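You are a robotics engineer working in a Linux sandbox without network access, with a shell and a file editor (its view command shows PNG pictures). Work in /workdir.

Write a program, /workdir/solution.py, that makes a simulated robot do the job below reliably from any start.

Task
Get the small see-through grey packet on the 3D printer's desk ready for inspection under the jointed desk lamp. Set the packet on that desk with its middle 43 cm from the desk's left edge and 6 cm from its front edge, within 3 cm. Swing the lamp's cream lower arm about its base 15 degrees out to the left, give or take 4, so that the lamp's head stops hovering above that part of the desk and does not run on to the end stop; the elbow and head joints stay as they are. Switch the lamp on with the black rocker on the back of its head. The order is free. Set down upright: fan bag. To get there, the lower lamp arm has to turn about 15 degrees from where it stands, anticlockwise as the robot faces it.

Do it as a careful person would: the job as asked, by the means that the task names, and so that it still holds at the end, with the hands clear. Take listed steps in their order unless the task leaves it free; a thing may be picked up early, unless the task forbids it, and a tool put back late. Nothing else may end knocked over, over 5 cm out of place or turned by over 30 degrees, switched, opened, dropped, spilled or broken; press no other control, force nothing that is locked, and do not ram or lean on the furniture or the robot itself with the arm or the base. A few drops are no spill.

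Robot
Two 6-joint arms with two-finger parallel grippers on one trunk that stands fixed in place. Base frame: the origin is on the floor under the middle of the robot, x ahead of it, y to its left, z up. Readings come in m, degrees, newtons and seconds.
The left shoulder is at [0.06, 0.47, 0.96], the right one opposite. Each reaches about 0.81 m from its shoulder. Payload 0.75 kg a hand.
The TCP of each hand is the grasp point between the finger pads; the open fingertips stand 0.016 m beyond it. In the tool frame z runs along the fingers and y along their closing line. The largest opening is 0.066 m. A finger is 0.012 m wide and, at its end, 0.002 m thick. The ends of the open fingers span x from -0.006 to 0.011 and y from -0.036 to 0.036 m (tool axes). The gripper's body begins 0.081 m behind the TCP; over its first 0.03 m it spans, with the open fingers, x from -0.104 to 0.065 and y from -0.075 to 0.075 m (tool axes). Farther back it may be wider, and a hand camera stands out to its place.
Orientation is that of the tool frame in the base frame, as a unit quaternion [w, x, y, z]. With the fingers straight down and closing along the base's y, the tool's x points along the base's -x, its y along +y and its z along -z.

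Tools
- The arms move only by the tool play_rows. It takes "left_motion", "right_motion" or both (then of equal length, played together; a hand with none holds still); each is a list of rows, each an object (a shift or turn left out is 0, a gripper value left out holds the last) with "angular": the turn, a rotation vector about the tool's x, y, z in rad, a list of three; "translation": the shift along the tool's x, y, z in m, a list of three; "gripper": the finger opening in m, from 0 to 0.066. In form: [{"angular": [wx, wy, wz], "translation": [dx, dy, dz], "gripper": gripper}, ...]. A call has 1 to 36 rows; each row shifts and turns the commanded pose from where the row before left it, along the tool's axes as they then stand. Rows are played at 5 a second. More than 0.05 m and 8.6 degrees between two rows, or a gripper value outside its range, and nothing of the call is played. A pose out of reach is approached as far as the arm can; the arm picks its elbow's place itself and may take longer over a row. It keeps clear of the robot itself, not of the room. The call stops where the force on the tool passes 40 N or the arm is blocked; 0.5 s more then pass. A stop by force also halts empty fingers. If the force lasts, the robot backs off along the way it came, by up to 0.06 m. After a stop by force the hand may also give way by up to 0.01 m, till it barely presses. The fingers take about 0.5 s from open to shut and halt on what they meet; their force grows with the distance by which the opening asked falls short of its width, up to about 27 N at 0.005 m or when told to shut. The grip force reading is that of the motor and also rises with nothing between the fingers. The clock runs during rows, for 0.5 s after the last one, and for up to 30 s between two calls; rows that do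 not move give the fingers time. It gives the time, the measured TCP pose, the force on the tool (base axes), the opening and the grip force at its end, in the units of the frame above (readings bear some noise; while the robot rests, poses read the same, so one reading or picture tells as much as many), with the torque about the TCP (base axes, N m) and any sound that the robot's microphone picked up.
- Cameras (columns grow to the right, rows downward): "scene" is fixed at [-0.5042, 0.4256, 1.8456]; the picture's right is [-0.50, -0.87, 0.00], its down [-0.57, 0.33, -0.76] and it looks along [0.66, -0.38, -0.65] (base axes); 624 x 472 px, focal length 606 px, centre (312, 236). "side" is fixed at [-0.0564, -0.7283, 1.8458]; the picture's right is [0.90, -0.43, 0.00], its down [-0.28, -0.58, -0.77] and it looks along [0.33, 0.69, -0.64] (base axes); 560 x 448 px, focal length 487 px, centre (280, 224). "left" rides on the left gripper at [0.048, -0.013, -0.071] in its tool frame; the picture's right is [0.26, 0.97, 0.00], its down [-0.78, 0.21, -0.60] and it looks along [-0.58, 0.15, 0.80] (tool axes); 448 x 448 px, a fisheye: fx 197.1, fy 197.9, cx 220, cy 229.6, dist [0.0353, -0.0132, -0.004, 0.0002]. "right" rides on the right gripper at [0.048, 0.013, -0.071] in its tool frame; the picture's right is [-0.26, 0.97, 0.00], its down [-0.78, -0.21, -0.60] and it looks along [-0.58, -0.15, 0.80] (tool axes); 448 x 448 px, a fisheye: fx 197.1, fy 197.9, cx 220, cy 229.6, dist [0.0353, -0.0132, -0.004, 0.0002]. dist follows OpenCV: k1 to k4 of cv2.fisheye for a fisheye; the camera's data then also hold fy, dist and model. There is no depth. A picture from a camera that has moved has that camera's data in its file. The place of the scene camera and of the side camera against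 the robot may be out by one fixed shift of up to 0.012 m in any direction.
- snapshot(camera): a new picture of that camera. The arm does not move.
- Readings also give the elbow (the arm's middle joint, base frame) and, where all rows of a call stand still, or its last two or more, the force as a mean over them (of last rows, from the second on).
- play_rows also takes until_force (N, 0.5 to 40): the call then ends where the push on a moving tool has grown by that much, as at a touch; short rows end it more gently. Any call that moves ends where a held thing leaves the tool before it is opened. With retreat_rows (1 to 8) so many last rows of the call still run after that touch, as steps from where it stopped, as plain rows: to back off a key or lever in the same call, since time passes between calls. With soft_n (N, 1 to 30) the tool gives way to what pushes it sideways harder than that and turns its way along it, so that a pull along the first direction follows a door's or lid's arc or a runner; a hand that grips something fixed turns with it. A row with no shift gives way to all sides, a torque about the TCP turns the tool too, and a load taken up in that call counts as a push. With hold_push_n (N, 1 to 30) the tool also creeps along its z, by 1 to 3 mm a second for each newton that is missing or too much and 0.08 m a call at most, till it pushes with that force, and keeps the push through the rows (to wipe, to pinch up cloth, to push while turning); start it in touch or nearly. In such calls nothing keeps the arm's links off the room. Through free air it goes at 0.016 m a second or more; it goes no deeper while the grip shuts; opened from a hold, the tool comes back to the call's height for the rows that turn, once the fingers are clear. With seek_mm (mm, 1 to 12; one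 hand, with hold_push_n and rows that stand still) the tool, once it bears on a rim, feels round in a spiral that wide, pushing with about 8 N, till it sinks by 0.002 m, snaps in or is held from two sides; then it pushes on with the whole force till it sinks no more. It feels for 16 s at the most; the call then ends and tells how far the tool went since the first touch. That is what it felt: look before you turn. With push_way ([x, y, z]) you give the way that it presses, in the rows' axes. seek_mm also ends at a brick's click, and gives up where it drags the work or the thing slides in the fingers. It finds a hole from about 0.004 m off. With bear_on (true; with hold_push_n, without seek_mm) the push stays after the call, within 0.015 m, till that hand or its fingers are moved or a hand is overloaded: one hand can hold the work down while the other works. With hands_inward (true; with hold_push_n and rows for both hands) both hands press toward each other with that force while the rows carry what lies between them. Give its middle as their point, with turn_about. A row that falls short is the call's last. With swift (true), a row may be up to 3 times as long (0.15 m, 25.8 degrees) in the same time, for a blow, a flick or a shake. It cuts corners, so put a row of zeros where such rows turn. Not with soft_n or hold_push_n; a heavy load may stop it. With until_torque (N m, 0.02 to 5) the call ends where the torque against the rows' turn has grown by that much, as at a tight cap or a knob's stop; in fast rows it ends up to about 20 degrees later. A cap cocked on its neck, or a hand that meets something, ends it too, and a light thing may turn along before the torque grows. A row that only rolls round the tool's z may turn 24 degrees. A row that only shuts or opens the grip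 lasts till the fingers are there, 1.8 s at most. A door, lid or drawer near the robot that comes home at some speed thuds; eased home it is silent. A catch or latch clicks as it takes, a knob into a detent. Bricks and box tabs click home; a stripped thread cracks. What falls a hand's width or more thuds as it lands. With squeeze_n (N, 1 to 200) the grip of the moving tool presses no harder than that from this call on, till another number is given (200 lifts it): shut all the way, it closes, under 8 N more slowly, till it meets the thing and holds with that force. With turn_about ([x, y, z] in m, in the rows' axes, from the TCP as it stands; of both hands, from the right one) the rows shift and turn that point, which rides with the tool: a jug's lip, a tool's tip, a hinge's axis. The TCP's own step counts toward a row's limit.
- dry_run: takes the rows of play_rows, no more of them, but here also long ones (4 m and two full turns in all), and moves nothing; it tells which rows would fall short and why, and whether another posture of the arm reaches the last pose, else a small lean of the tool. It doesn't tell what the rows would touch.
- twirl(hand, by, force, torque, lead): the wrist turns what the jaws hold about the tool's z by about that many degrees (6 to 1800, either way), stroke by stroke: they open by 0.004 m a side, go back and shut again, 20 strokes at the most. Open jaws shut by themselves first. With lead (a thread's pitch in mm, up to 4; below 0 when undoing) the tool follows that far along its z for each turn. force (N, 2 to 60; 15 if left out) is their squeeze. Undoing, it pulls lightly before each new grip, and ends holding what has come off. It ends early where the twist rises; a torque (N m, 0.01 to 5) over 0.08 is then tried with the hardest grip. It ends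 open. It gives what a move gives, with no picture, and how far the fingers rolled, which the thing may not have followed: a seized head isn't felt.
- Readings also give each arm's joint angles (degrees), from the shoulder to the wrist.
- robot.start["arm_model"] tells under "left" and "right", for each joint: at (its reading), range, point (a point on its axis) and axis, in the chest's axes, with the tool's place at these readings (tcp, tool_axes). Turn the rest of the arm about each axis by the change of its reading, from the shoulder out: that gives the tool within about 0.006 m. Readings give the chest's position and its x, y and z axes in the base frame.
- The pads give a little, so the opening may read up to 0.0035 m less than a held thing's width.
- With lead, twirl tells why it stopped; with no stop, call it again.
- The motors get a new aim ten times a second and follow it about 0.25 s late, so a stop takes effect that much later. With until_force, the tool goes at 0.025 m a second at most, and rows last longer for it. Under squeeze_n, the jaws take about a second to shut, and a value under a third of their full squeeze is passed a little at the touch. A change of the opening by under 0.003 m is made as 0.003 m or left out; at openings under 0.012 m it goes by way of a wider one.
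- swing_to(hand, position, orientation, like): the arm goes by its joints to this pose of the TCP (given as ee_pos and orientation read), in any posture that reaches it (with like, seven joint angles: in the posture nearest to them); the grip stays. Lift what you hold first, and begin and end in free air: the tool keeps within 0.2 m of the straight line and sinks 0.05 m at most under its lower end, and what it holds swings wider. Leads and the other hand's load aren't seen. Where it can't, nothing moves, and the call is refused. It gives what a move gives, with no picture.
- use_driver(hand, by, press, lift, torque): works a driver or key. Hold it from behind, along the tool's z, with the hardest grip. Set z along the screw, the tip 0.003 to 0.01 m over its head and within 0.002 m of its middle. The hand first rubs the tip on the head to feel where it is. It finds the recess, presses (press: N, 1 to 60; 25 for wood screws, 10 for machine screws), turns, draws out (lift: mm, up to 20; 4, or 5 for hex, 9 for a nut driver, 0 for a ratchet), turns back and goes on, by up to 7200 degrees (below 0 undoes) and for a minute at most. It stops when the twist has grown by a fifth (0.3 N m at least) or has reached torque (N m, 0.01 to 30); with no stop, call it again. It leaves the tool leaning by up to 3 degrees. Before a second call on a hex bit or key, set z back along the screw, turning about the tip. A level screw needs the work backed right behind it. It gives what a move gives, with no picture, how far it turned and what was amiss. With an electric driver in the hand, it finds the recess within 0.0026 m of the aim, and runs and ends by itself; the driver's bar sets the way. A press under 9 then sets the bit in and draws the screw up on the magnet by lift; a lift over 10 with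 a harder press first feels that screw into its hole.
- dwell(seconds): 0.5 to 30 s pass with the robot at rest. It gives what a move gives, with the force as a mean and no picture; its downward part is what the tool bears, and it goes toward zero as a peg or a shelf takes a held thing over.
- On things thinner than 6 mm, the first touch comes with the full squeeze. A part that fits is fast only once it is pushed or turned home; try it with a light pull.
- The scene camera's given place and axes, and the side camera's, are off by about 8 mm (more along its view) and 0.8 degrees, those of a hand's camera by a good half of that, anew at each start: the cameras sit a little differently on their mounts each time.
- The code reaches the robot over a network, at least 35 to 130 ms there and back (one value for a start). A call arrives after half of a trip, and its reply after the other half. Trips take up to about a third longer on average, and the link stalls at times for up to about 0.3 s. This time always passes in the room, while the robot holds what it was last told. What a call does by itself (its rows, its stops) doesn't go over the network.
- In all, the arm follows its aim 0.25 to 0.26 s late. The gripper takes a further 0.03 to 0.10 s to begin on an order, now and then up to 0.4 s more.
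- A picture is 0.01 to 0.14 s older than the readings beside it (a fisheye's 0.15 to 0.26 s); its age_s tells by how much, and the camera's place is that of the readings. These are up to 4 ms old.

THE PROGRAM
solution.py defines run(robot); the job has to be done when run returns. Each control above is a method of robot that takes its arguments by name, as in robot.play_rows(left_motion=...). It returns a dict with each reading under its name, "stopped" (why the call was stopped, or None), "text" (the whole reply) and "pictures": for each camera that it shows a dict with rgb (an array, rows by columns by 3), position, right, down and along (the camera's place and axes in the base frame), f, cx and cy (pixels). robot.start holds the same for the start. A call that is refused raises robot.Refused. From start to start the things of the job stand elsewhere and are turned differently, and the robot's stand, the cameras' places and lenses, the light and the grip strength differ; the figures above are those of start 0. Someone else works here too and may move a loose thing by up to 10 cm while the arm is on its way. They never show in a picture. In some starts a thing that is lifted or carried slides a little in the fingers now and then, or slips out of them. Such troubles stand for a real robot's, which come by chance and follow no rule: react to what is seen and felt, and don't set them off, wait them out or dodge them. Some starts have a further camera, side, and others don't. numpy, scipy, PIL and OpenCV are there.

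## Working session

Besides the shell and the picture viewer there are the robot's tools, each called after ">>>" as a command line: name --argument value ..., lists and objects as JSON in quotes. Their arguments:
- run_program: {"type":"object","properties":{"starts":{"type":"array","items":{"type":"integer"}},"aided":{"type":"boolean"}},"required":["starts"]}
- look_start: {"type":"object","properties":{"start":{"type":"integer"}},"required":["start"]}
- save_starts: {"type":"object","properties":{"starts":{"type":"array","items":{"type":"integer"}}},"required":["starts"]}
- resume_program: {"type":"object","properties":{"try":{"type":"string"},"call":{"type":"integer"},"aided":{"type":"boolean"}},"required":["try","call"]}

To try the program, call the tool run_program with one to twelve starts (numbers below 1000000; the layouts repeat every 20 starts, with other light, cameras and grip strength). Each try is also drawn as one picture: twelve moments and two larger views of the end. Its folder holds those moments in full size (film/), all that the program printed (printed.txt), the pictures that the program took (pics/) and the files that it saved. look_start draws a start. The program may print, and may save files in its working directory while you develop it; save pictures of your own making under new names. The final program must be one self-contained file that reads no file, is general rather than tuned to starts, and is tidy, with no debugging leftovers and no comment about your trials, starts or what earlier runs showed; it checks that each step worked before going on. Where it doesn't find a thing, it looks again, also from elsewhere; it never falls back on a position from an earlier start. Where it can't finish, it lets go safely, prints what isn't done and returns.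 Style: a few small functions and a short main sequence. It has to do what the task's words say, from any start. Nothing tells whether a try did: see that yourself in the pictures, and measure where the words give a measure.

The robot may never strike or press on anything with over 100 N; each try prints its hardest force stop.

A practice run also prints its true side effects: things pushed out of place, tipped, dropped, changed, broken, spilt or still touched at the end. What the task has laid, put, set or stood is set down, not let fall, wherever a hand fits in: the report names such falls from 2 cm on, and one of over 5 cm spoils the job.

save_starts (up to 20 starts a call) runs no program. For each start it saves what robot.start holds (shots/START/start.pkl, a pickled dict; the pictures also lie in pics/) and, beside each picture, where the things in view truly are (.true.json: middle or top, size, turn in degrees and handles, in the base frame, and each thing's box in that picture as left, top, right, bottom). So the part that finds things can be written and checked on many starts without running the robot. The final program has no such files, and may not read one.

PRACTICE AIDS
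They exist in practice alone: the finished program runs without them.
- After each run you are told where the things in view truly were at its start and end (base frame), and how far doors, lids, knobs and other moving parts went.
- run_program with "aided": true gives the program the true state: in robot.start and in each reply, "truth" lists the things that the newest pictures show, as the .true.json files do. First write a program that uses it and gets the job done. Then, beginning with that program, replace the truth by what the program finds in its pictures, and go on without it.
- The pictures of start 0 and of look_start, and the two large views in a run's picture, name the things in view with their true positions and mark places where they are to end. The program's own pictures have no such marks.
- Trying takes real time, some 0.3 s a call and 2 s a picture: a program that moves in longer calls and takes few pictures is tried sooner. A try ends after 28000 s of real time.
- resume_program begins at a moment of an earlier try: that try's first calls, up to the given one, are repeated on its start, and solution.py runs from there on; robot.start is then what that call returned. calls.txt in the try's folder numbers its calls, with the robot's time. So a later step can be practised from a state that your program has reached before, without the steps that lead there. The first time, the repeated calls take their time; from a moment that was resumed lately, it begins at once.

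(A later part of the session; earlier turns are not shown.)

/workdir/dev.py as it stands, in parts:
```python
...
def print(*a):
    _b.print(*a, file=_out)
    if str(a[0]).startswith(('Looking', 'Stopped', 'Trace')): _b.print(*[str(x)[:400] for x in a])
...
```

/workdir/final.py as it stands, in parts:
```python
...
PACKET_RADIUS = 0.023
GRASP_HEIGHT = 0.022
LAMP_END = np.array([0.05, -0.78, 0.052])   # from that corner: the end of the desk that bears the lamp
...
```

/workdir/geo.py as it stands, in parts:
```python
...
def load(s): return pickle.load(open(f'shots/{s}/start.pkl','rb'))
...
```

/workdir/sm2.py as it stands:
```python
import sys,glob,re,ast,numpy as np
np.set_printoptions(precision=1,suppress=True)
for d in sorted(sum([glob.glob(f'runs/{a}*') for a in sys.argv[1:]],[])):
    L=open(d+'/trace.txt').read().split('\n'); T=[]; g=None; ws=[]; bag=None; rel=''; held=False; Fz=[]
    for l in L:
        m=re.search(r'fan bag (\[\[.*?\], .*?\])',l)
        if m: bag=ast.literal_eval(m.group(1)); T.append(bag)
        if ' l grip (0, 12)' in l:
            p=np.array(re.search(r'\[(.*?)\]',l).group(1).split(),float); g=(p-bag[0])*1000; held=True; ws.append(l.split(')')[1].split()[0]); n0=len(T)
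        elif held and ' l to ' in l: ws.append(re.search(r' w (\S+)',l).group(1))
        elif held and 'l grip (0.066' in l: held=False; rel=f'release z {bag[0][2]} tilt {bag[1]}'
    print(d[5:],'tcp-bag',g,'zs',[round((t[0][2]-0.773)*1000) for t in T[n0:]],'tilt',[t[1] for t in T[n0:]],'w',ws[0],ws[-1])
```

View /workdir/view/a.png

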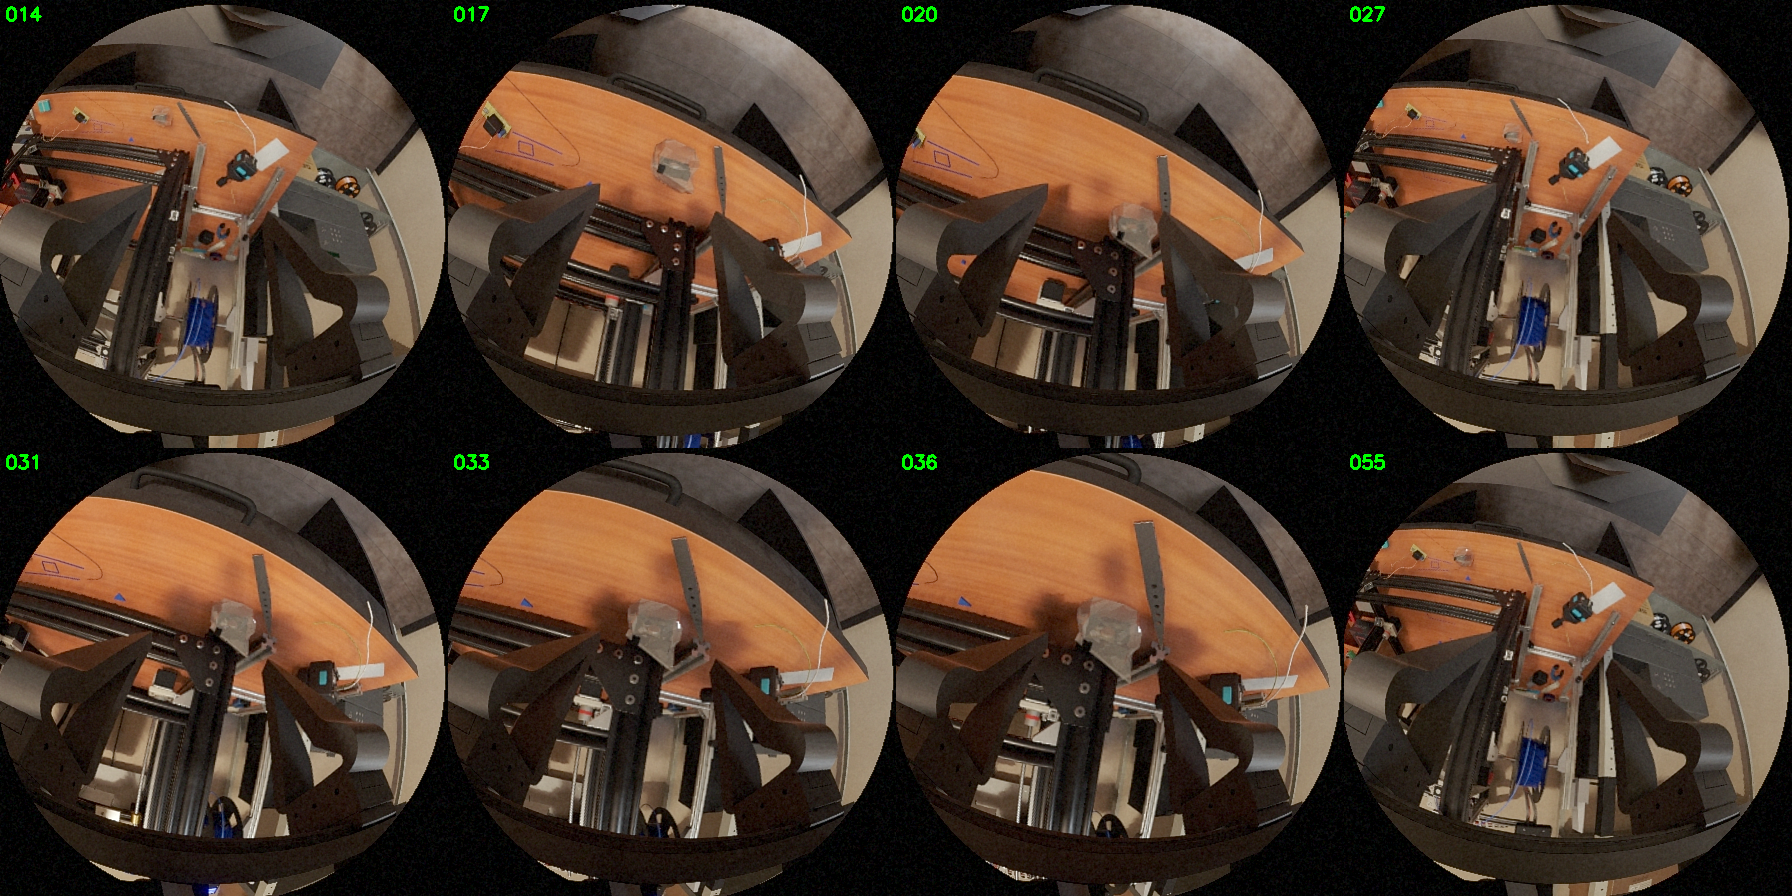

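```bash
cd /workdir && python3 sm2.py 006 007 008; python3 - <<'E'
import json,glob
f=sorted(glob.glob('shots/0/**/*.true.json',recursive=True))
for p in f:
    d=json.load(open(p))
    L=d if isinstance(d,list) else d.get('things',d)
    for t in L:
        if isinstance(t,dict) and t.get('name') in('fan bag','steel tweezers','tweezers leg'): print(p,t)
E
```

```text
006_start10 tcp-bag [-11.7   1.7  -2.7] zs [0, 4, 12, 20, 11, 4, 2, 0] tilt [0, 1, 0, 2, 0, 1, 1, 0] w 0.0396 0.038
006_start17 tcp-bag [1.4 0.2 0.9] zs [0, 2, 6, 7, 11, 3, 3, 0] tilt [0, 7, 14, 14, 13, 13, 10, 0] w 0.0452 0.0398
006_start3 tcp-bag [ 0.6 -2.8 -0.5] zs [0, 4, 13, 20, 12, 5, 1, 0] tilt [0, 1, 1, 2, 1, 0, 1, 0] w 0.0394 0.0385
006_start6 tcp-bag [-7.3 -7.9 -2.3] zs [0, 6, 13, 10, 8, 3, 2, 0, 0] tilt [1, 1, 0, 39, 28, 13, 8, 0, 0] w 0.038 0.0364
007_start1 tcp-bag [-11.5  -7.3  -0.8] zs [1, 3, 14, 17, 17, 6, 1, 0] tilt [2, 0, 1, 2, 2, 2, 1, 0] w 0.0409 0.0395
007_start4 tcp-bag [-2.   3.7  0. ] zs [0, 3, 12, 23, 12, 5, 2, 0] tilt [0, 1, 0, 2, 1, 1, 1, 0] w 0.0374 0.037
007_start5 tcp-bag [-4.2  2.2 -1.7] zs [0, 3, 13, 13, 20, 6, 1, 0] tilt [1, 2, 0, 0, 1, 1, 0, 0] w 0.0407 0.0406
007_start7 tcp-bag [10.9  6.1 -0.5] zs [0, 3, 13, 20, 15, 5, 2, 0] tilt [0, 1, 1, 2, 1, 1, 1, 0] w 0.0455 0.0445
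007_start8 tcp-bag [-7.  10.2 -2.8] zs [0, 3, 12, 20, 14, 4, 1, 0] tilt [0, 1, 1, 2, 1, 0, 1, 0] w 0.0418 0.0407
007_start9 tcp-bag [ 0.3 -1.5  0. ] zs [0, 3, 11, 21, 12, 4, 2, 0] tilt [0, 1, 1, 2, 1, 0, 1, 0] w 0.0463 0.0458
008_start22 tcp-bag [-6.  -2.3 -1.2] zs [0, 2, 14, 13, 22, 5, 0, 0] tilt [1, 1, 1, 0, 2, 1, 0, 0] w 0.0463 0.0446
008_start32 tcp-bag [-0.4  6.1 -0.2] zs [0, 4, 14, 20, 13, 6, 2, 0] tilt [1, 1, 1, 3, 1, 1, 2, 0] w 0.038 0.0378
008_start33 tcp-bag [-0.1  3.1 -1.2] zs [0, 1, 14, 14, 14, 13, 1, 0] tilt [0, 2, 1, 1, 1, 2, 1, 0] w 0.0449 0.0442
008_start34 tcp-bag [-7.9  1.5 -1.5] zs [0, 3, 12, 15, 15, 4, 0, 0] tilt [1, 1, 0, 0, 1, 0, 1, 0] w 0.0408 0.0396
008_start35 tcp-bag [ 0.3  0.9 -1.2] zs [0, 4, 14, 19, 12, 6, 0, 0] tilt [1, 2, 0, 0, 0, 0, 1, 0] w 0.0396 0.039
008_start36 tcp-bag [-2.8 -1.1 -2.4] zs [0, 4, 12, 5, 6, 1, 0, 0] tilt [0, 1, 0, 10, 10, 4, 1, 0] w 0.0413 0.0368
008_start38 tcp-bag [ 1.   6.  -1.6] zs [0, 1, 15, 14, 15, 8, 1, 0] tilt [0, 1, 1, 1, 1, 1, 1, 0] w 0.046 0.0458
008_start39 tcp-bag [ 4.2  4.7 -2.3] zs [0, 4, 12, 22, 12, 4, 1, 0] tilt [0, 1, 0, 1, 1, 1, 0, 0] w 0.0403 0.0399
shots/0/pics/000_left.true.json {'name': 'fan bag', 'centre': [0.335, 0.298, 0.773], 'size': [0.044, 0.044, 0.046], 'yaw': 141.0, 'tilt': 0, 'foot_top_z': [0.75, 0.796], 'box': [150, 118, 173, 141]}
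shots/0/pics/000_right.true.json {'name': 'fan bag', 'centre': [0.335, 0.298, 0.773], 'size': [0.044, 0.044, 0.046], 'yaw': 141.0, 'tilt': 0, 'foot_top_z': [0.75, 0.796]}
shots/0/pics/000_scene.true.json {'name': 'fan bag', 'centre': [0.335, 0.298, 0.773], 'size': [0.044, 0.044, 0.046], 'yaw': 141.0, 'tilt': 0, 'foot_top_z': [0.75, 0.796], 'box': [162, 367, 187, 389]}
shots/0/pics/000_side.true.json {'name': 'fan bag', 'centre': [0.335, 0.298, 0.773], 'size': [0.044, 0.044, 0.046], 'yaw': 141.0, 'tilt': 0, 'foot_top_z': [0.75, 0.796], 'box': [244, 250, 260, 266]}
```

```bash
cd /workdir && cp final.py final_v1.py && sed -i 's/^GRASP_HEIGHT = 0.022/GRASP_HEIGHT = 0.029/' final.py && python3 mkdev.py && grep -n GRASP_HEIGHT solution.py
```

```text
20:GRASP_HEIGHT = 0.029
302:        hand.move(packet + GRASP_HEIGHT * Z - distance * axes[:, 2], axes, 0.02)
308:        hand.move(packet + GRASP_HEIGHT * Z - distance * axes[:, 2], axes, 0.01)
```

>>> run_program --starts '[6,17,36,54,1412,1917]' --aided true

```text
start 6: the program ran to its end; ended at 140 s after 105 calls; force stops 0; side effects: none; picture: runs/012_start6/film.png
truly, at the start (base frame, m): fan bag middle [0.335, 0.338, 0.773], turned 15.0 degrees; printer desk top [0.313, 0.2, 0.75], turned -90.0 degrees; lower lamp arm middle [0.297, -0.164, 0.962], turned to 8.0 degrees (shut -12.0, open 25.0); desk lamp switch middle [0.195, 0.148, 1.267], turned to -12.0 degrees (shut -12.0, open 12.0); left belt knob middle [0.346, 0.385, 1.247], turned to 180.0 degrees (shut 0.0, open 270.0); printer power switch middle [0.475, 0.443, 1.152], turned to 12.0 degrees (shut -12.0, open 12.0); blue filament middle [0.584, 0.473, 1.148]; mounted spool middle [0.575, 0.52, 1.097], turned to -0.0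 degrees (shut 0.0, open 360.0); desk lamp head middle [0.257, 0.143, 1.228], turned to -0.0 degrees (shut -35.0, open 35.0); remote control middle [0.575, 0.656, 1.194], turned -90.0 degrees; printer ok button middle [0.606, 0.56, 1.284], slid to -0.0 (shut 0.0, open 0.002); red screwdriver middle [0.365, -0.43, 0.747], turned -90.0 degrees; long red screwdriver middle [0.412, -0.43, 0.734], turned -60.0 degrees; grey screwdriver middle [0.413, -0.474, 0.732], turned -30.0 degrees; joystick module middle [0.34, 0.504, 0.779], turned -118.0 degrees; upper lamp arm middle [0.297, -0.074, 1.165], turned to -8.0 degrees (shut -10.0, open 40.0)
truly, at the end (base frame, m): fan bag middle [0.314, 0.268, 0.773], turned 12.0 degrees; printer desk top [0.313, 0.2, 0.75], turned -90.0 degrees; lower lamp arm middle [0.297, -0.121, 0.979], turned to -6.7 degrees (shut -12.0, open 25.0); desk lamp switch middle [0.196, 0.259, 1.19], turned to 12.0 degrees (shut -12.0, open 12.0); desk lamp head middle [0.257, 0.244, 1.153], turned to -0.5 degrees (shut -35.0, open 35.0); left belt knob middle [0.346, 0.385, 1.247], turned to 180.0 degrees (shut 0.0, open 270.0); printer power switch middle [0.475, 0.443, 1.152], turned to 12.0 degrees (shut -12.0, open 12.0); red screwdriver middle [0.365, -0.43, 0.747], turned -90.0 degrees; tweezers leg middle [0.29, 0.405, 0.755], turned to 4.2 degrees (shut 0.0, open 4.0); steel tweezers middle [0.297, 0.411, 0.751], turned -141.0 degrees; long red screwdriver middle [0.412, -0.43, 0.734], turned -60.0 degrees; grey screwdriver middle [0.413, -0.474, 0.732], turned -30.0 degrees; joystick module middle [0.34, 0.504, 0.779], turned -118.0 degrees; mounted spool middle [0.575, 0.52, 1.097], turned to -0.0 degrees (shut 0.0, open 360.0); blue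 filament middle [0.584, 0.473, 1.148]; blank plastic card middle [0.331, 0.606, 0.75], turned -116.0 degrees
truly, parts that move: lower lamp arm turns from -12 (shut) to 25 (open) degrees: 8 at the start, -6.7 to 8 on the way, -6.7 at the end; desk lamp switch turns from -12 (shut) to 12 (open) degrees: -12 at the start, -12 to 12 on the way, 12 at the end; left belt knob turns from 0 (shut) to 270 (open) degrees: 180 at the start, 180 to 180 on the way, 180 at the end; printer power switch turns from -12 (shut) to 12 (open) degrees: 12 at the start, 12 to 12 on the way, 12 at the end; mounted spool turns from 0 (shut) to 360 (open) degrees: -0 at the start, -0 to -0 on the way, -0 at the end; desk lamp head turns from -35 (shut) to 35 (open) degrees: -0 at the start, -0.5 to -0 on the way, -0.5 at the end; printer ok button slides from 0 (shut) to 2 (open) mm: -0 at the start, -0 to -0 on the way, -0 at the end; upper lamp arm turns from -10 (shut) to 40 (open) degrees: -8 at the start, -8.6 to -8 on the way, -8.6 at the end

start 17: the program ran to its end; ended at 127 s after 90 calls; force stops 0; side effects: none; picture: runs/012_start17/film.png
truly, at the start (base frame, m): fan bag middle [0.289, 0.347, 0.773], turned 50.0 degrees; printer desk top [0.313, 0.2, 0.75], turned -90.0 degrees; lower lamp arm middle [0.297, -0.164, 0.962], turned to 8.0 degrees (shut -12.0, open 25.0); desk lamp switch middle [0.195, 0.148, 1.267], turned to -12.0 degrees (shut -12.0, open 12.0); left belt knob middle [0.346, 0.385, 1.247], turned to 180.0 degrees (shut 0.0, open 270.0); printer power switch middle [0.475, 0.443, 1.152], turned to 12.0 degrees (shut -12.0, open 12.0); blue filament middle [0.584, 0.473, 1.148]; mounted spool middle [0.575, 0.52,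 1.097], turned to -0.0 degrees (shut 0.0, open 360.0); remote control middle [0.575, 0.656, 1.194], turned -90.0 degrees; desk lamp head middle [0.257, 0.143, 1.228], turned to -0.0 degrees (shut -35.0, open 35.0); printer menu dial middle [0.599, 0.525, 1.303], turned to 0.0 degrees (shut 0.0, open 300.0); red screwdriver middle [0.365, -0.43, 0.747], turned -90.0 degrees; long red screwdriver middle [0.412, -0.43, 0.734], turned -60.0 degrees; grey screwdriver middle [0.413, -0.474, 0.732], turned -30.0 degrees; joystick module middle [0.34, 0.504, 0.779], turned -118.0 degrees; upper lamp arm middle [0.297, -0.074, 1.165], turned to -8.0 degrees (shut -10.0, open 40.0)
truly, at the end (base frame, m): fan bag middle [0.312, 0.263, 0.773], turned 44.0 degrees; printer desk top [0.313, 0.2, 0.75], turned -90.0 degrees; lower lamp arm middle [0.297, -0.121, 0.979], turned to -6.7 degrees (shut -12.0, open 25.0); desk lamp switch middle [0.196, 0.26, 1.188], turned to 12.0 degrees (shut -12.0, open 12.0); desk lamp head middle [0.257, 0.245, 1.151], turned to -0.4 degrees (shut -35.0, open 35.0); left belt knob middle [0.346, 0.385, 1.247], turned to 180.0 degrees (shut 0.0, open 270.0); red screwdriver middle [0.365, -0.43, 0.747], turned -90.0 degrees; tweezers leg middle [0.29, 0.405, 0.755], turned to 4.2 degrees (shut 0.0, open 4.0); steel tweezers middle [0.297, 0.411, 0.751], turned -141.0 degrees; long red screwdriver middle [0.412, -0.43, 0.734], turned -60.0 degrees; grey screwdriver middle [0.413, -0.474, 0.732], turned -30.0 degrees; joystick module middle [0.34, 0.504, 0.779], turned -118.0 degrees; mounted spool middle [0.575, 0.52, 1.097], turned to -0.0 degrees (shut 0.0, open 360.0); blue filament middle [0.584, 0.473, 1.148]; blank plastic card middle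 [0.331, 0.606, 0.75], turned -116.0 degrees; black hex driver middle [0.46, -0.43, 0.754], turned 150.0 degrees
truly, parts that move: lower lamp arm turns from -12 (shut) to 25 (open) degrees: 8 at the start, -6.7 to 8 on the way, -6.7 at the end; desk lamp switch turns from -12 (shut) to 12 (open) degrees: -12 at the start, -12 to 12 on the way, 12 at the end; left belt knob turns from 0 (shut) to 270 (open) degrees: 180 at the start, 180 to 180 on the way, 180 at the end; printer power switch turns from -12 (shut) to 12 (open) degrees: 12 at the start, 12 to 12 on the way, 12 at the end; mounted spool turns from 0 (shut) to 360 (open) degrees: -0 at the start, -0 to -0 on the way, -0 at the end; desk lamp head turns from -35 (shut) to 35 (open) degrees: -0 at the start, -0.4 to -0 on the way, -0.4 at the end; printer menu dial turns from 0 (shut) to 300 (open) degrees: 0 at the start, 0 to 0 on the way, 0 at the end; upper lamp arm turns from -10 (shut) to 40 (open) degrees: -8 at the start, -8.8 to -8 on the way, -8.8 at the end

start 36: the program ran to its end; ended at 134 s after 99 calls; force stops 0; side effects: none; picture: runs/012_start36/film.png
truly, at the start (base frame, m): fan bag middle [0.387, 0.335, 0.773], turned 81.0 degrees; printer desk top [0.363, 0.2, 0.75], turned -90.0 degrees; lower lamp arm middle [0.347, -0.164, 0.962], turned to 8.0 degrees (shut -12.0, open 25.0); desk lamp switch middle [0.245, 0.148, 1.267], turned to -12.0 degrees (shut -12.0, open 12.0); left belt knob middle [0.396, 0.385, 1.247], turned to 180.0 degrees (shut 0.0, open 270.0); printer power switch middle [0.525, 0.443, 1.152], turned to 12.0 degrees (shut -12.0, open 12.0); blue filament middle [0.634, 0.473, 1.148]; mounted spool middle [0.625, 0.52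, 1.097], turned to -0.0 degrees (shut 0.0, open 360.0); desk lamp head middle [0.307, 0.143, 1.228], turned to -0.0 degrees (shut -35.0, open 35.0); remote control middle [0.625, 0.656, 1.194], turned -90.0 degrees; printer menu dial middle [0.649, 0.525, 1.303], turned to 0.0 degrees (shut 0.0, open 300.0); red screwdriver middle [0.415, -0.43, 0.747], turned -90.0 degrees; long red screwdriver middle [0.462, -0.43, 0.734], turned -60.0 degrees; upper lamp arm middle [0.347, -0.074, 1.165], turned to -8.0 degrees (shut -10.0, open 40.0); joystick module middle [0.39, 0.504, 0.779], turned -118.0 degrees; grey screwdriver middle [0.463, -0.474, 0.732], turned -30.0 degrees
truly, at the end (base frame, m): fan bag middle [0.36, 0.275, 0.773], turned 96.0 degrees; printer desk top [0.363, 0.2, 0.75], turned -90.0 degrees; lower lamp arm middle [0.347, -0.119, 0.979], turned to -7.4 degrees (shut -12.0, open 25.0); desk lamp switch middle [0.246, 0.264, 1.184], turned to 12.0 degrees (shut -12.0, open 12.0); desk lamp head middle [0.307, 0.248, 1.147], turned to -0.4 degrees (shut -35.0, open 35.0); left belt knob middle [0.396, 0.385, 1.247], turned to 180.0 degrees (shut 0.0, open 270.0); printer power switch middle [0.525, 0.443, 1.152], turned to 12.0 degrees (shut -12.0, open 12.0); tweezers leg middle [0.34, 0.405, 0.755], turned to 4.2 degrees (shut 0.0, open 4.0); red screwdriver middle [0.415, -0.43, 0.747], turned -90.0 degrees; steel tweezers middle [0.347, 0.411, 0.751], turned -141.0 degrees; joystick module middle [0.39, 0.504, 0.779], turned -118.0 degrees; long red screwdriver middle [0.462, -0.43, 0.734], turned -60.0 degrees; grey screwdriver middle [0.463, -0.474, 0.732], turned -30.0 degrees; blank plastic card middle [0.381, 0.606, 0.75], turned -116.0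 degrees
truly, parts that move: lower lamp arm turns from -12 (shut) to 25 (open) degrees: 8 at the start, -7.4 to 8.1 on the way, -7.4 at the end; desk lamp switch turns from -12 (shut) to 12 (open) degrees: -12 at the start, -12 to 12 on the way, 12 at the end; left belt knob turns from 0 (shut) to 270 (open) degrees: 180 at the start, 180 to 180 on the way, 180 at the end; printer power switch turns from -12 (shut) to 12 (open) degrees: 12 at the start, 12 to 12 on the way, 12 at the end; mounted spool turns from 0 (shut) to 360 (open) degrees: -0 at the start, -0 to -0 on the way, -0 at the end; desk lamp head turns from -35 (shut) to 35 (open) degrees: -0 at the start, -0.4 to -0 on the way, -0.4 at the end; printer menu dial turns from 0 (shut) to 300 (open) degrees: 0 at the start, 0 to 0 on the way, 0 at the end; upper lamp arm turns from -10 (shut) to 40 (open) degrees: -8 at the start, -8.9 to -8 on the way, -8.9 at the end
Looking again: the packet is no longer where it was

start 54: the program ran to its end; ended at 125 s after 90 calls; force stops 0; side effects: none; picture: runs/012_start54/film.png
truly, at the start (base frame, m): fan bag middle [0.383, 0.337, 0.773], turned 87.0 degrees; printer desk top [0.363, 0.2, 0.75], turned -90.0 degrees; lower lamp arm middle [0.347, -0.164, 0.962], turned to 8.0 degrees (shut -12.0, open 25.0); desk lamp switch middle [0.245, 0.148, 1.267], turned to -12.0 degrees (shut -12.0, open 12.0); left belt knob middle [0.396, 0.385, 1.247], turned to 180.0 degrees (shut 0.0, open 270.0); printer power switch middle [0.525, 0.443, 1.152], turned to 12.0 degrees (shut -12.0, open 12.0); blue filament middle [0.634, 0.473, 1.148]; mounted spool middle [0.625, 0.52, 1.097], turned to -0.0 degrees (shut 0.0, open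 360.0); desk lamp head middle [0.307, 0.143, 1.228], turned to -0.0 degrees (shut -35.0, open 35.0); remote control middle [0.625, 0.656, 1.194], turned -90.0 degrees; printer menu dial middle [0.649, 0.525, 1.303], turned to 0.0 degrees (shut 0.0, open 300.0); red screwdriver middle [0.415, -0.43, 0.747], turned -90.0 degrees; long red screwdriver middle [0.462, -0.43, 0.734], turned -60.0 degrees; upper lamp arm middle [0.347, -0.074, 1.165], turned to -8.0 degrees (shut -10.0, open 40.0); joystick module middle [0.39, 0.504, 0.779], turned -118.0 degrees; grey screwdriver middle [0.463, -0.474, 0.732], turned -30.0 degrees
truly, at the end (base frame, m): fan bag middle [0.37, 0.267, 0.773], turned 92.0 degrees; printer desk top [0.363, 0.2, 0.75], turned -90.0 degrees; lower lamp arm middle [0.347, -0.118, 0.979], turned to -7.5 degrees (shut -12.0, open 25.0); desk lamp switch middle [0.246, 0.265, 1.185], turned to 12.0 degrees (shut -12.0, open 12.0); desk lamp head middle [0.307, 0.249, 1.149], turned to -0.5 degrees (shut -35.0, open 35.0); left belt knob middle [0.396, 0.385, 1.247], turned to 180.0 degrees (shut 0.0, open 270.0); printer power switch middle [0.525, 0.443, 1.152], turned to 12.0 degrees (shut -12.0, open 12.0); tweezers leg middle [0.34, 0.405, 0.755], turned to 4.2 degrees (shut 0.0, open 4.0); steel tweezers middle [0.347, 0.411, 0.751], turned -141.0 degrees; red screwdriver middle [0.415, -0.43, 0.747], turned -90.0 degrees; joystick module middle [0.39, 0.504, 0.779], turned -118.0 degrees; long red screwdriver middle [0.462, -0.43, 0.734], turned -60.0 degrees; blank plastic card middle [0.381, 0.606, 0.75], turned -116.0 degrees; grey screwdriver middle [0.463, -0.474, 0.732], turned -30.0 degrees
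truly, parts that move: lower lamp arm turns from -12 (shut) to 25 (open) degrees: 8 at the start, -7.5 to 8.2 on the way, -7.5 at the end; desk lamp switch turns from -12 (shut) to 12 (open) degrees: -12 at the start, -12 to 12 on the way, 12 at the end; left belt knob turns from 0 (shut) to 270 (open) degrees: 180 at the start, 180 to 180 on the way, 180 at the end; printer power switch turns from -12 (shut) to 12 (open) degrees: 12 at the start, 12 to 12 on the way, 12 at the end; mounted spool turns from 0 (shut) to 360 (open) degrees: -0 at the start, -0 to -0 on the way, -0 at the end; desk lamp head turns from -35 (shut) to 35 (open) degrees: -0 at the start, -0.5 to -0 on the way, -0.5 at the end; printer menu dial turns from 0 (shut) to 300 (open) degrees: 0 at the start, 0 to 0 on the way, 0 at the end; upper lamp arm turns from -10 (shut) to 40 (open) degrees: -8 at the start, -8.5 to -8 on the way, -8.5 at the end

start 1412: the program ran to its end; ended at 125 s after 90 calls; force stops 0; side effects: none; picture: runs/012_start1412/film.png
truly, at the start (base frame, m): fan bag middle [0.342, 0.348, 0.773], turned 99.0 degrees; printer desk top [0.363, 0.2, 0.75], turned -90.0 degrees; lower lamp arm middle [0.347, -0.164, 0.962], turned to 8.0 degrees (shut -12.0, open 25.0); desk lamp switch middle [0.245, 0.148, 1.267], turned to -12.0 degrees (shut -12.0, open 12.0); left belt knob middle [0.396, 0.385, 1.247], turned to 180.0 degrees (shut 0.0, open 270.0); printer power switch middle [0.525, 0.443, 1.152], turned to 12.0 degrees (shut -12.0, open 12.0); blue filament middle [0.634, 0.473, 1.148]; mounted spool middle [0.625, 0.52, 1.097], turned to -0.0 degrees (shut 0.0, open 360.0); desk lamp head middle [0.307, 0.143, 1.228], turned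 to -0.0 degrees (shut -35.0, open 35.0); remote control middle [0.625, 0.656, 1.194], turned -90.0 degrees; red screwdriver middle [0.415, -0.43, 0.747], turned -90.0 degrees; printer ok button middle [0.656, 0.56, 1.284], slid to -0.0 (shut 0.0, open 0.002); long red screwdriver middle [0.462, -0.43, 0.734], turned -60.0 degrees; upper lamp arm middle [0.347, -0.074, 1.165], turned to -8.0 degrees (shut -10.0, open 40.0); joystick module middle [0.39, 0.504, 0.779], turned -118.0 degrees; grey screwdriver middle [0.463, -0.474, 0.732], turned -30.0 degrees
truly, at the end (base frame, m): fan bag middle [0.361, 0.262, 0.773], turned 99.0 degrees; printer desk top [0.363, 0.2, 0.75], turned -90.0 degrees; lower lamp arm middle [0.347, -0.12, 0.979], turned to -7.1 degrees (shut -12.0, open 25.0); desk lamp switch middle [0.246, 0.262, 1.187], turned to 12.0 degrees (shut -12.0, open 12.0); desk lamp head middle [0.307, 0.247, 1.151], turned to -0.4 degrees (shut -35.0, open 35.0); left belt knob middle [0.396, 0.385, 1.247], turned to 180.0 degrees (shut 0.0, open 270.0); printer power switch middle [0.525, 0.443, 1.152], turned to 12.0 degrees (shut -12.0, open 12.0); red screwdriver middle [0.415, -0.43, 0.747], turned -90.0 degrees; tweezers leg middle [0.34, 0.405, 0.755], turned to 4.2 degrees (shut 0.0, open 4.0); steel tweezers middle [0.347, 0.411, 0.751], turned -141.0 degrees; long red screwdriver middle [0.462, -0.43, 0.734], turned -60.0 degrees; joystick module middle [0.39, 0.504, 0.779], turned -118.0 degrees; grey screwdriver middle [0.463, -0.474, 0.732], turned -30.0 degrees; blank plastic card middle [0.381, 0.606, 0.75], turned -116.0 degrees
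truly, parts that move: lower lamp arm turns from -12 (shut) to 25 (open) degrees: 8 at the start, -7.1 to 8 on the way, -7.1 at the end; desk lamp switch turns from -12 (shut) to 12 (open) degrees: -12 at the start, -12 to 12 on the way, 12 at the end; left belt knob turns from 0 (shut) to 270 (open) degrees: 180 at the start, 180 to 180 on the way, 180 at the end; printer power switch turns from -12 (shut) to 12 (open) degrees: 12 at the start, 12 to 12 on the way, 12 at the end; mounted spool turns from 0 (shut) to 360 (open) degrees: -0 at the start, -0 to -0 on the way, -0 at the end; desk lamp head turns from -35 (shut) to 35 (open) degrees: -0 at the start, -0.4 to -0 on the way, -0.4 at the end; printer ok button slides from 0 (shut) to 2 (open) mm: -0 at the start, -0 to -0 on the way, -0 at the end; upper lamp arm turns from -10 (shut) to 40 (open) degrees: -8 at the start, -8.7 to -8 on the way, -8.7 at the end

start 1917: the program ran to its end; ended at 122 s after 90 calls; force stops 0; side effects: none; picture: runs/012_start1917/film.png
truly, at the start (base frame, m): fan bag middle [0.289, 0.347, 0.773], turned 50.0 degrees; printer desk top [0.313, 0.2, 0.75], turned -90.0 degrees; lower lamp arm middle [0.297, -0.164, 0.962], turned to 8.0 degrees (shut -12.0, open 25.0); desk lamp switch middle [0.195, 0.148, 1.267], turned to -12.0 degrees (shut -12.0, open 12.0); left belt knob middle [0.346, 0.385, 1.247], turned to 180.0 degrees (shut 0.0, open 270.0); printer power switch middle [0.475, 0.443, 1.152], turned to 12.0 degrees (shut -12.0, open 12.0); blue filament middle [0.584, 0.473, 1.148]; mounted spool middle [0.575, 0.52, 1.097], turned to -0.0 degrees (shut 0.0, open 360.0); remote control middle [0.575, 0.656, 1.194], turned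 -90.0 degrees; desk lamp head middle [0.257, 0.143, 1.228], turned to -0.0 degrees (shut -35.0, open 35.0); printer menu dial middle [0.599, 0.525, 1.303], turned to 0.0 degrees (shut 0.0, open 300.0); red screwdriver middle [0.365, -0.43, 0.747], turned -90.0 degrees; long red screwdriver middle [0.412, -0.43, 0.734], turned -60.0 degrees; grey screwdriver middle [0.413, -0.474, 0.732], turned -30.0 degrees; joystick module middle [0.34, 0.504, 0.779], turned -118.0 degrees; upper lamp arm middle [0.297, -0.074, 1.165], turned to -8.0 degrees (shut -10.0, open 40.0)
truly, at the end (base frame, m): fan bag middle [0.308, 0.266, 0.773], turned 44.0 degrees; printer desk top [0.313, 0.2, 0.75], turned -90.0 degrees; lower lamp arm middle [0.297, -0.121, 0.979], turned to -6.6 degrees (shut -12.0, open 25.0); desk lamp switch middle [0.196, 0.259, 1.19], turned to 12.0 degrees (shut -12.0, open 12.0); desk lamp head middle [0.257, 0.244, 1.153], turned to -0.4 degrees (shut -35.0, open 35.0); left belt knob middle [0.346, 0.385, 1.247], turned to 180.0 degrees (shut 0.0, open 270.0); printer power switch middle [0.475, 0.443, 1.152], turned to 12.0 degrees (shut -12.0, open 12.0); red screwdriver middle [0.365, -0.43, 0.747], turned -90.0 degrees; tweezers leg middle [0.29, 0.405, 0.755], turned to 4.2 degrees (shut 0.0, open 4.0); long red screwdriver middle [0.412, -0.43, 0.734], turned -60.0 degrees; steel tweezers middle [0.297, 0.411, 0.751], turned -141.0 degrees; grey screwdriver middle [0.413, -0.474, 0.732], turned -30.0 degrees; joystick module middle [0.34, 0.504, 0.779], turned -118.0 degrees; mounted spool middle [0.575, 0.52, 1.097], turned to -0.0 degrees (shut 0.0, open 360.0); blue filament middle [0.584, 0.473, 1.148]; blank plastic card middle [0.331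, 0.606, 0.75], turned -116.0 degrees
truly, parts that move: lower lamp arm turns from -12 (shut) to 25 (open) degrees: 8 at the start, -6.6 to 8 on the way, -6.6 at the end; desk lamp switch turns from -12 (shut) to 12 (open) degrees: -12 at the start, -12 to 12 on the way, 12 at the end; left belt knob turns from 0 (shut) to 270 (open) degrees: 180 at the start, 180 to 180 on the way, 180 at the end; printer power switch turns from -12 (shut) to 12 (open) degrees: 12 at the start, 12 to 12 on the way, 12 at the end; mounted spool turns from 0 (shut) to 360 (open) degrees: -0 at the start, -0 to -0 on the way, -0 at the end; desk lamp head turns from -35 (shut) to 35 (open) degrees: -0 at the start, -0.4 to -0 on the way, -0.4 at the end; printer menu dial turns from 0 (shut) to 300 (open) degrees: 0 at the start, 0 to 0 on the way, 0 at the end; upper lamp arm turns from -10 (shut) to 40 (open) degrees: -8 at the start, -8.7 to -8 on the way, -8.7 at the end
```

```bash
cd /workdir && cp final_v1.py solution.py && python3 sm2.py 012
```

```text
012_start1412 tcp-bag [3.5 6.5 7.2] zs [0, 1, 8, 16, 9, 4, 1, 0] tilt [0, 1, 3, 2, 3, 3, 3, 0] w 0.0364 0.0353
012_start17 tcp-bag [1.  9.2 4.1] zs [0, 3, 4, 6, 5, 4, 3, 0, 0] tilt [1, 11, 16, 24, 23, 17, 12, 0, 0] w 0.0433 0.0371
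012_start1917 tcp-bag [2.2 7.2 5.1] zs [0, 2, 4, 5, 5, 4, 1, 0] tilt [1, 7, 14, 19, 20, 14, 5, 0] w 0.0435 0.0388
012_start36 tcp-bag [-0.5 -1.1  6.7] zs [1, 1, 6, 12, 9, 11, 4, 0] tilt [2, 3, 3, 3, 2, 2, 3, 0] w 0.0371 0.0366
012_start54 tcp-bag [-9.6 -1.9  4.7] zs [0, 1, 8, 14, 8, 3, 1, 0] tilt [0, 4, 5, 5, 6, 6, 4, 0] w 0.0393 0.0359
012_start6 tcp-bag [-3.6 -8.6  4.9] zs [0, 3, 10, 14, 9, 3, 2, 0] tilt [0, 1, 0, 1, 0, 1, 1, 0] w 0.0369 0.0369
```

```bash
cd /workdir && cp final_v1.py final.py && cmp final.py solution.py && sed -n '/rocker guess/,$p' runs/012_start6/trace.txt | grep -v skew | cut -c1-230
```

```text
   # rocker guess [0.1886 0.2607 1.1948]
 75 l to [0.112 0.281 1.272] err [-1.7  1.2 -5. ] rot 0.8 q [121 -25  87 -59 124  93] F [  4.   6. -12.] w 0.0658 t 102.0  
 76 snap left 23
   # rocker [0.2063 0.2543 1.1906] 0.908
 77 l to [0.153 0.27  1.249] err [-2.8 -4.7  0.9] rot 0.8 q [111 -28  95 -58 111  93] F [-6. -6. 10.] w 0.0658 t 104.0  
 78 snap left 24
   # rocker [0.2009 0.2552 1.1931] 0.8795
 79 l to [0.163 0.267 1.239] err [-0.4 -0.7  0.3] rot 0.4 q [108 -30  99 -57 107  93] F [-6. -7. 10.] w 0.0658 t 105.5  
 80 snap left 25
   # rocker [0.2009 0.2552 1.1931] 0.8473
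 81 l grip (0,) 0.0 18.6 [0.1624 0.2669 1.2393]  
 82 l to [0.17  0.265 1.231] err [ 0.4  0.6 -0.1] rot 0.4 q [105 -31 100 -56 104  93] F [-2. -7.  9.] w 0.0 t 109.0  
 83 l to [0.178 0.263 1.225] err [-0.1 -0.2  0.5] rot 0.3 q [103 -31 102 -56 102  92] F [-6. -6.  9.] w 0.0 t 110.4  
 84 l to [0.184 0.262 1.22 ] err [ 0.4 -0.  -0.7] rot 0.2 q [101 -32 104 -56 100  92] F [-3. -4.  3.] w 0.0 t 111.8  
 85 l to [0.203 0.258 1.205] err [-15.1   2.7  12.1] rot 0.2 q [100 -32 104 -55  99  92] F [ 4. -3. -1.] w 0.0 t 113.2 stopped in row 4 (left hand): the force on the tool changed by as much as was asked; the commanded pose now lie
 86 l to [0.161 0.267 1.239] err [ 1.2  5.3 -0.4] rot 0.3 q [109 -31  99 -58 108  93] F [  6.   6. -12.] w 0.0 t 115.0  
 87 l grip (0.066,) 0.066 0.0 [0.1614 0.2716 1.2383]  
 88 snap left 26
   # light 41.9937 45.2845
 89 l to [0.123 0.275 1.27 ] err [ 1.2  0.6 -0.1] rot 0.3 q [120 -26  90 -62 119  94] F [  8.   5. -13.] w 0.066 t 118.2  
 90 l to [0.124 0.275 1.27 ] err [-0.6 -0.1  0. ] rot 0.2 q [120 -26  90 -62 119  94] F [  3.   8. -12.] w 0.066 t 119.4  
 91 snap left 27
   # rocker [0.2061 0.254  1.1904] 0.8612
 92 l to [0.153 0.269 1.249] err [-2.6 -4.2  2.1] rot 0.4 q [112 -28  95 -59 111  94] F [-6. -7. 10.] w 0.066 t 121.4  
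 93 snap left 28
   # rocker [0.2029 0.2554 1.1923] 0.8551
 94 l to [0.165 0.267 1.238] err [ 0.4 -0.1 -1. ] rot 0.4 q [107 -31  99 -57 106  93] F [-4. -6.  9.] w 0.066 t 123.0  
 95 snap left 29
   # rocker [0.2008 0.2548 1.1928] 0.8487
 96 l grip (0,) 0.0 18.8 [0.1652 0.2677 1.2359]  
 97 l to [0.171 0.265 1.232] err [0.  0.  1.3] rot 0.4 q [105 -31 100 -57 104  92] F [-5. -5.  8.] w 0.0 t 126.3  
 98 l to [0.179 0.263 1.226] err [ 0.6 -0.2 -0.5] rot 0.5 q [103 -31 102 -56 102  92] F [-5. -6. 10.] w 0.0 t 127.9  
 99 l to [0.185 0.262 1.221] err [-0.2 -0.5 -0.5] rot 0.3 q [101 -31 103 -55 100  92] F [-6. -8. 11.] w 0.0 t 129.3  
100 l to [0.203 0.258 1.206] err [-10.5   2.9   7.3] rot 0.9 q [ 98 -32 105 -54  97  91] F [-0. -1. -0.] w 0.0 t 131.6 stopped in row 9 (left hand): the force on the tool changed by as much as was asked; the commanded pose now lie
      TRUTH desk lamp switch [[0.197, 0.259, 1.189], 12.0]; upper lamp arm [-8.6]
101 l to [0.162 0.267 1.24 ] err [ 1.3  2.4 -0.1] rot 0.6 q [108 -30  99 -58 108  92] F [  5.   5. -10.] w 0.0 t 133.6  
      TRUTH desk lamp head [-0.5]
102 l grip (0.066,) 0.0655 0.1 [0.1628 0.2689 1.2399]  
103 snap left 30
   # light 44.6856 85.4446
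104 l to [0.124 0.275 1.271] err [-1.  -0.4  0. ] rot 0.6 q [121 -26  90 -63 120  94] F [  7.   4. -12.] w 0.0655 t 136.8  
105 l to [0.17 0.47 1.1 ] err [-2.6 -3.5  1.3] rot 1.0 q [  4 -62 125  -1  94   3] F [-5. -2.  7.] w 0.0655 t 139.9  
```

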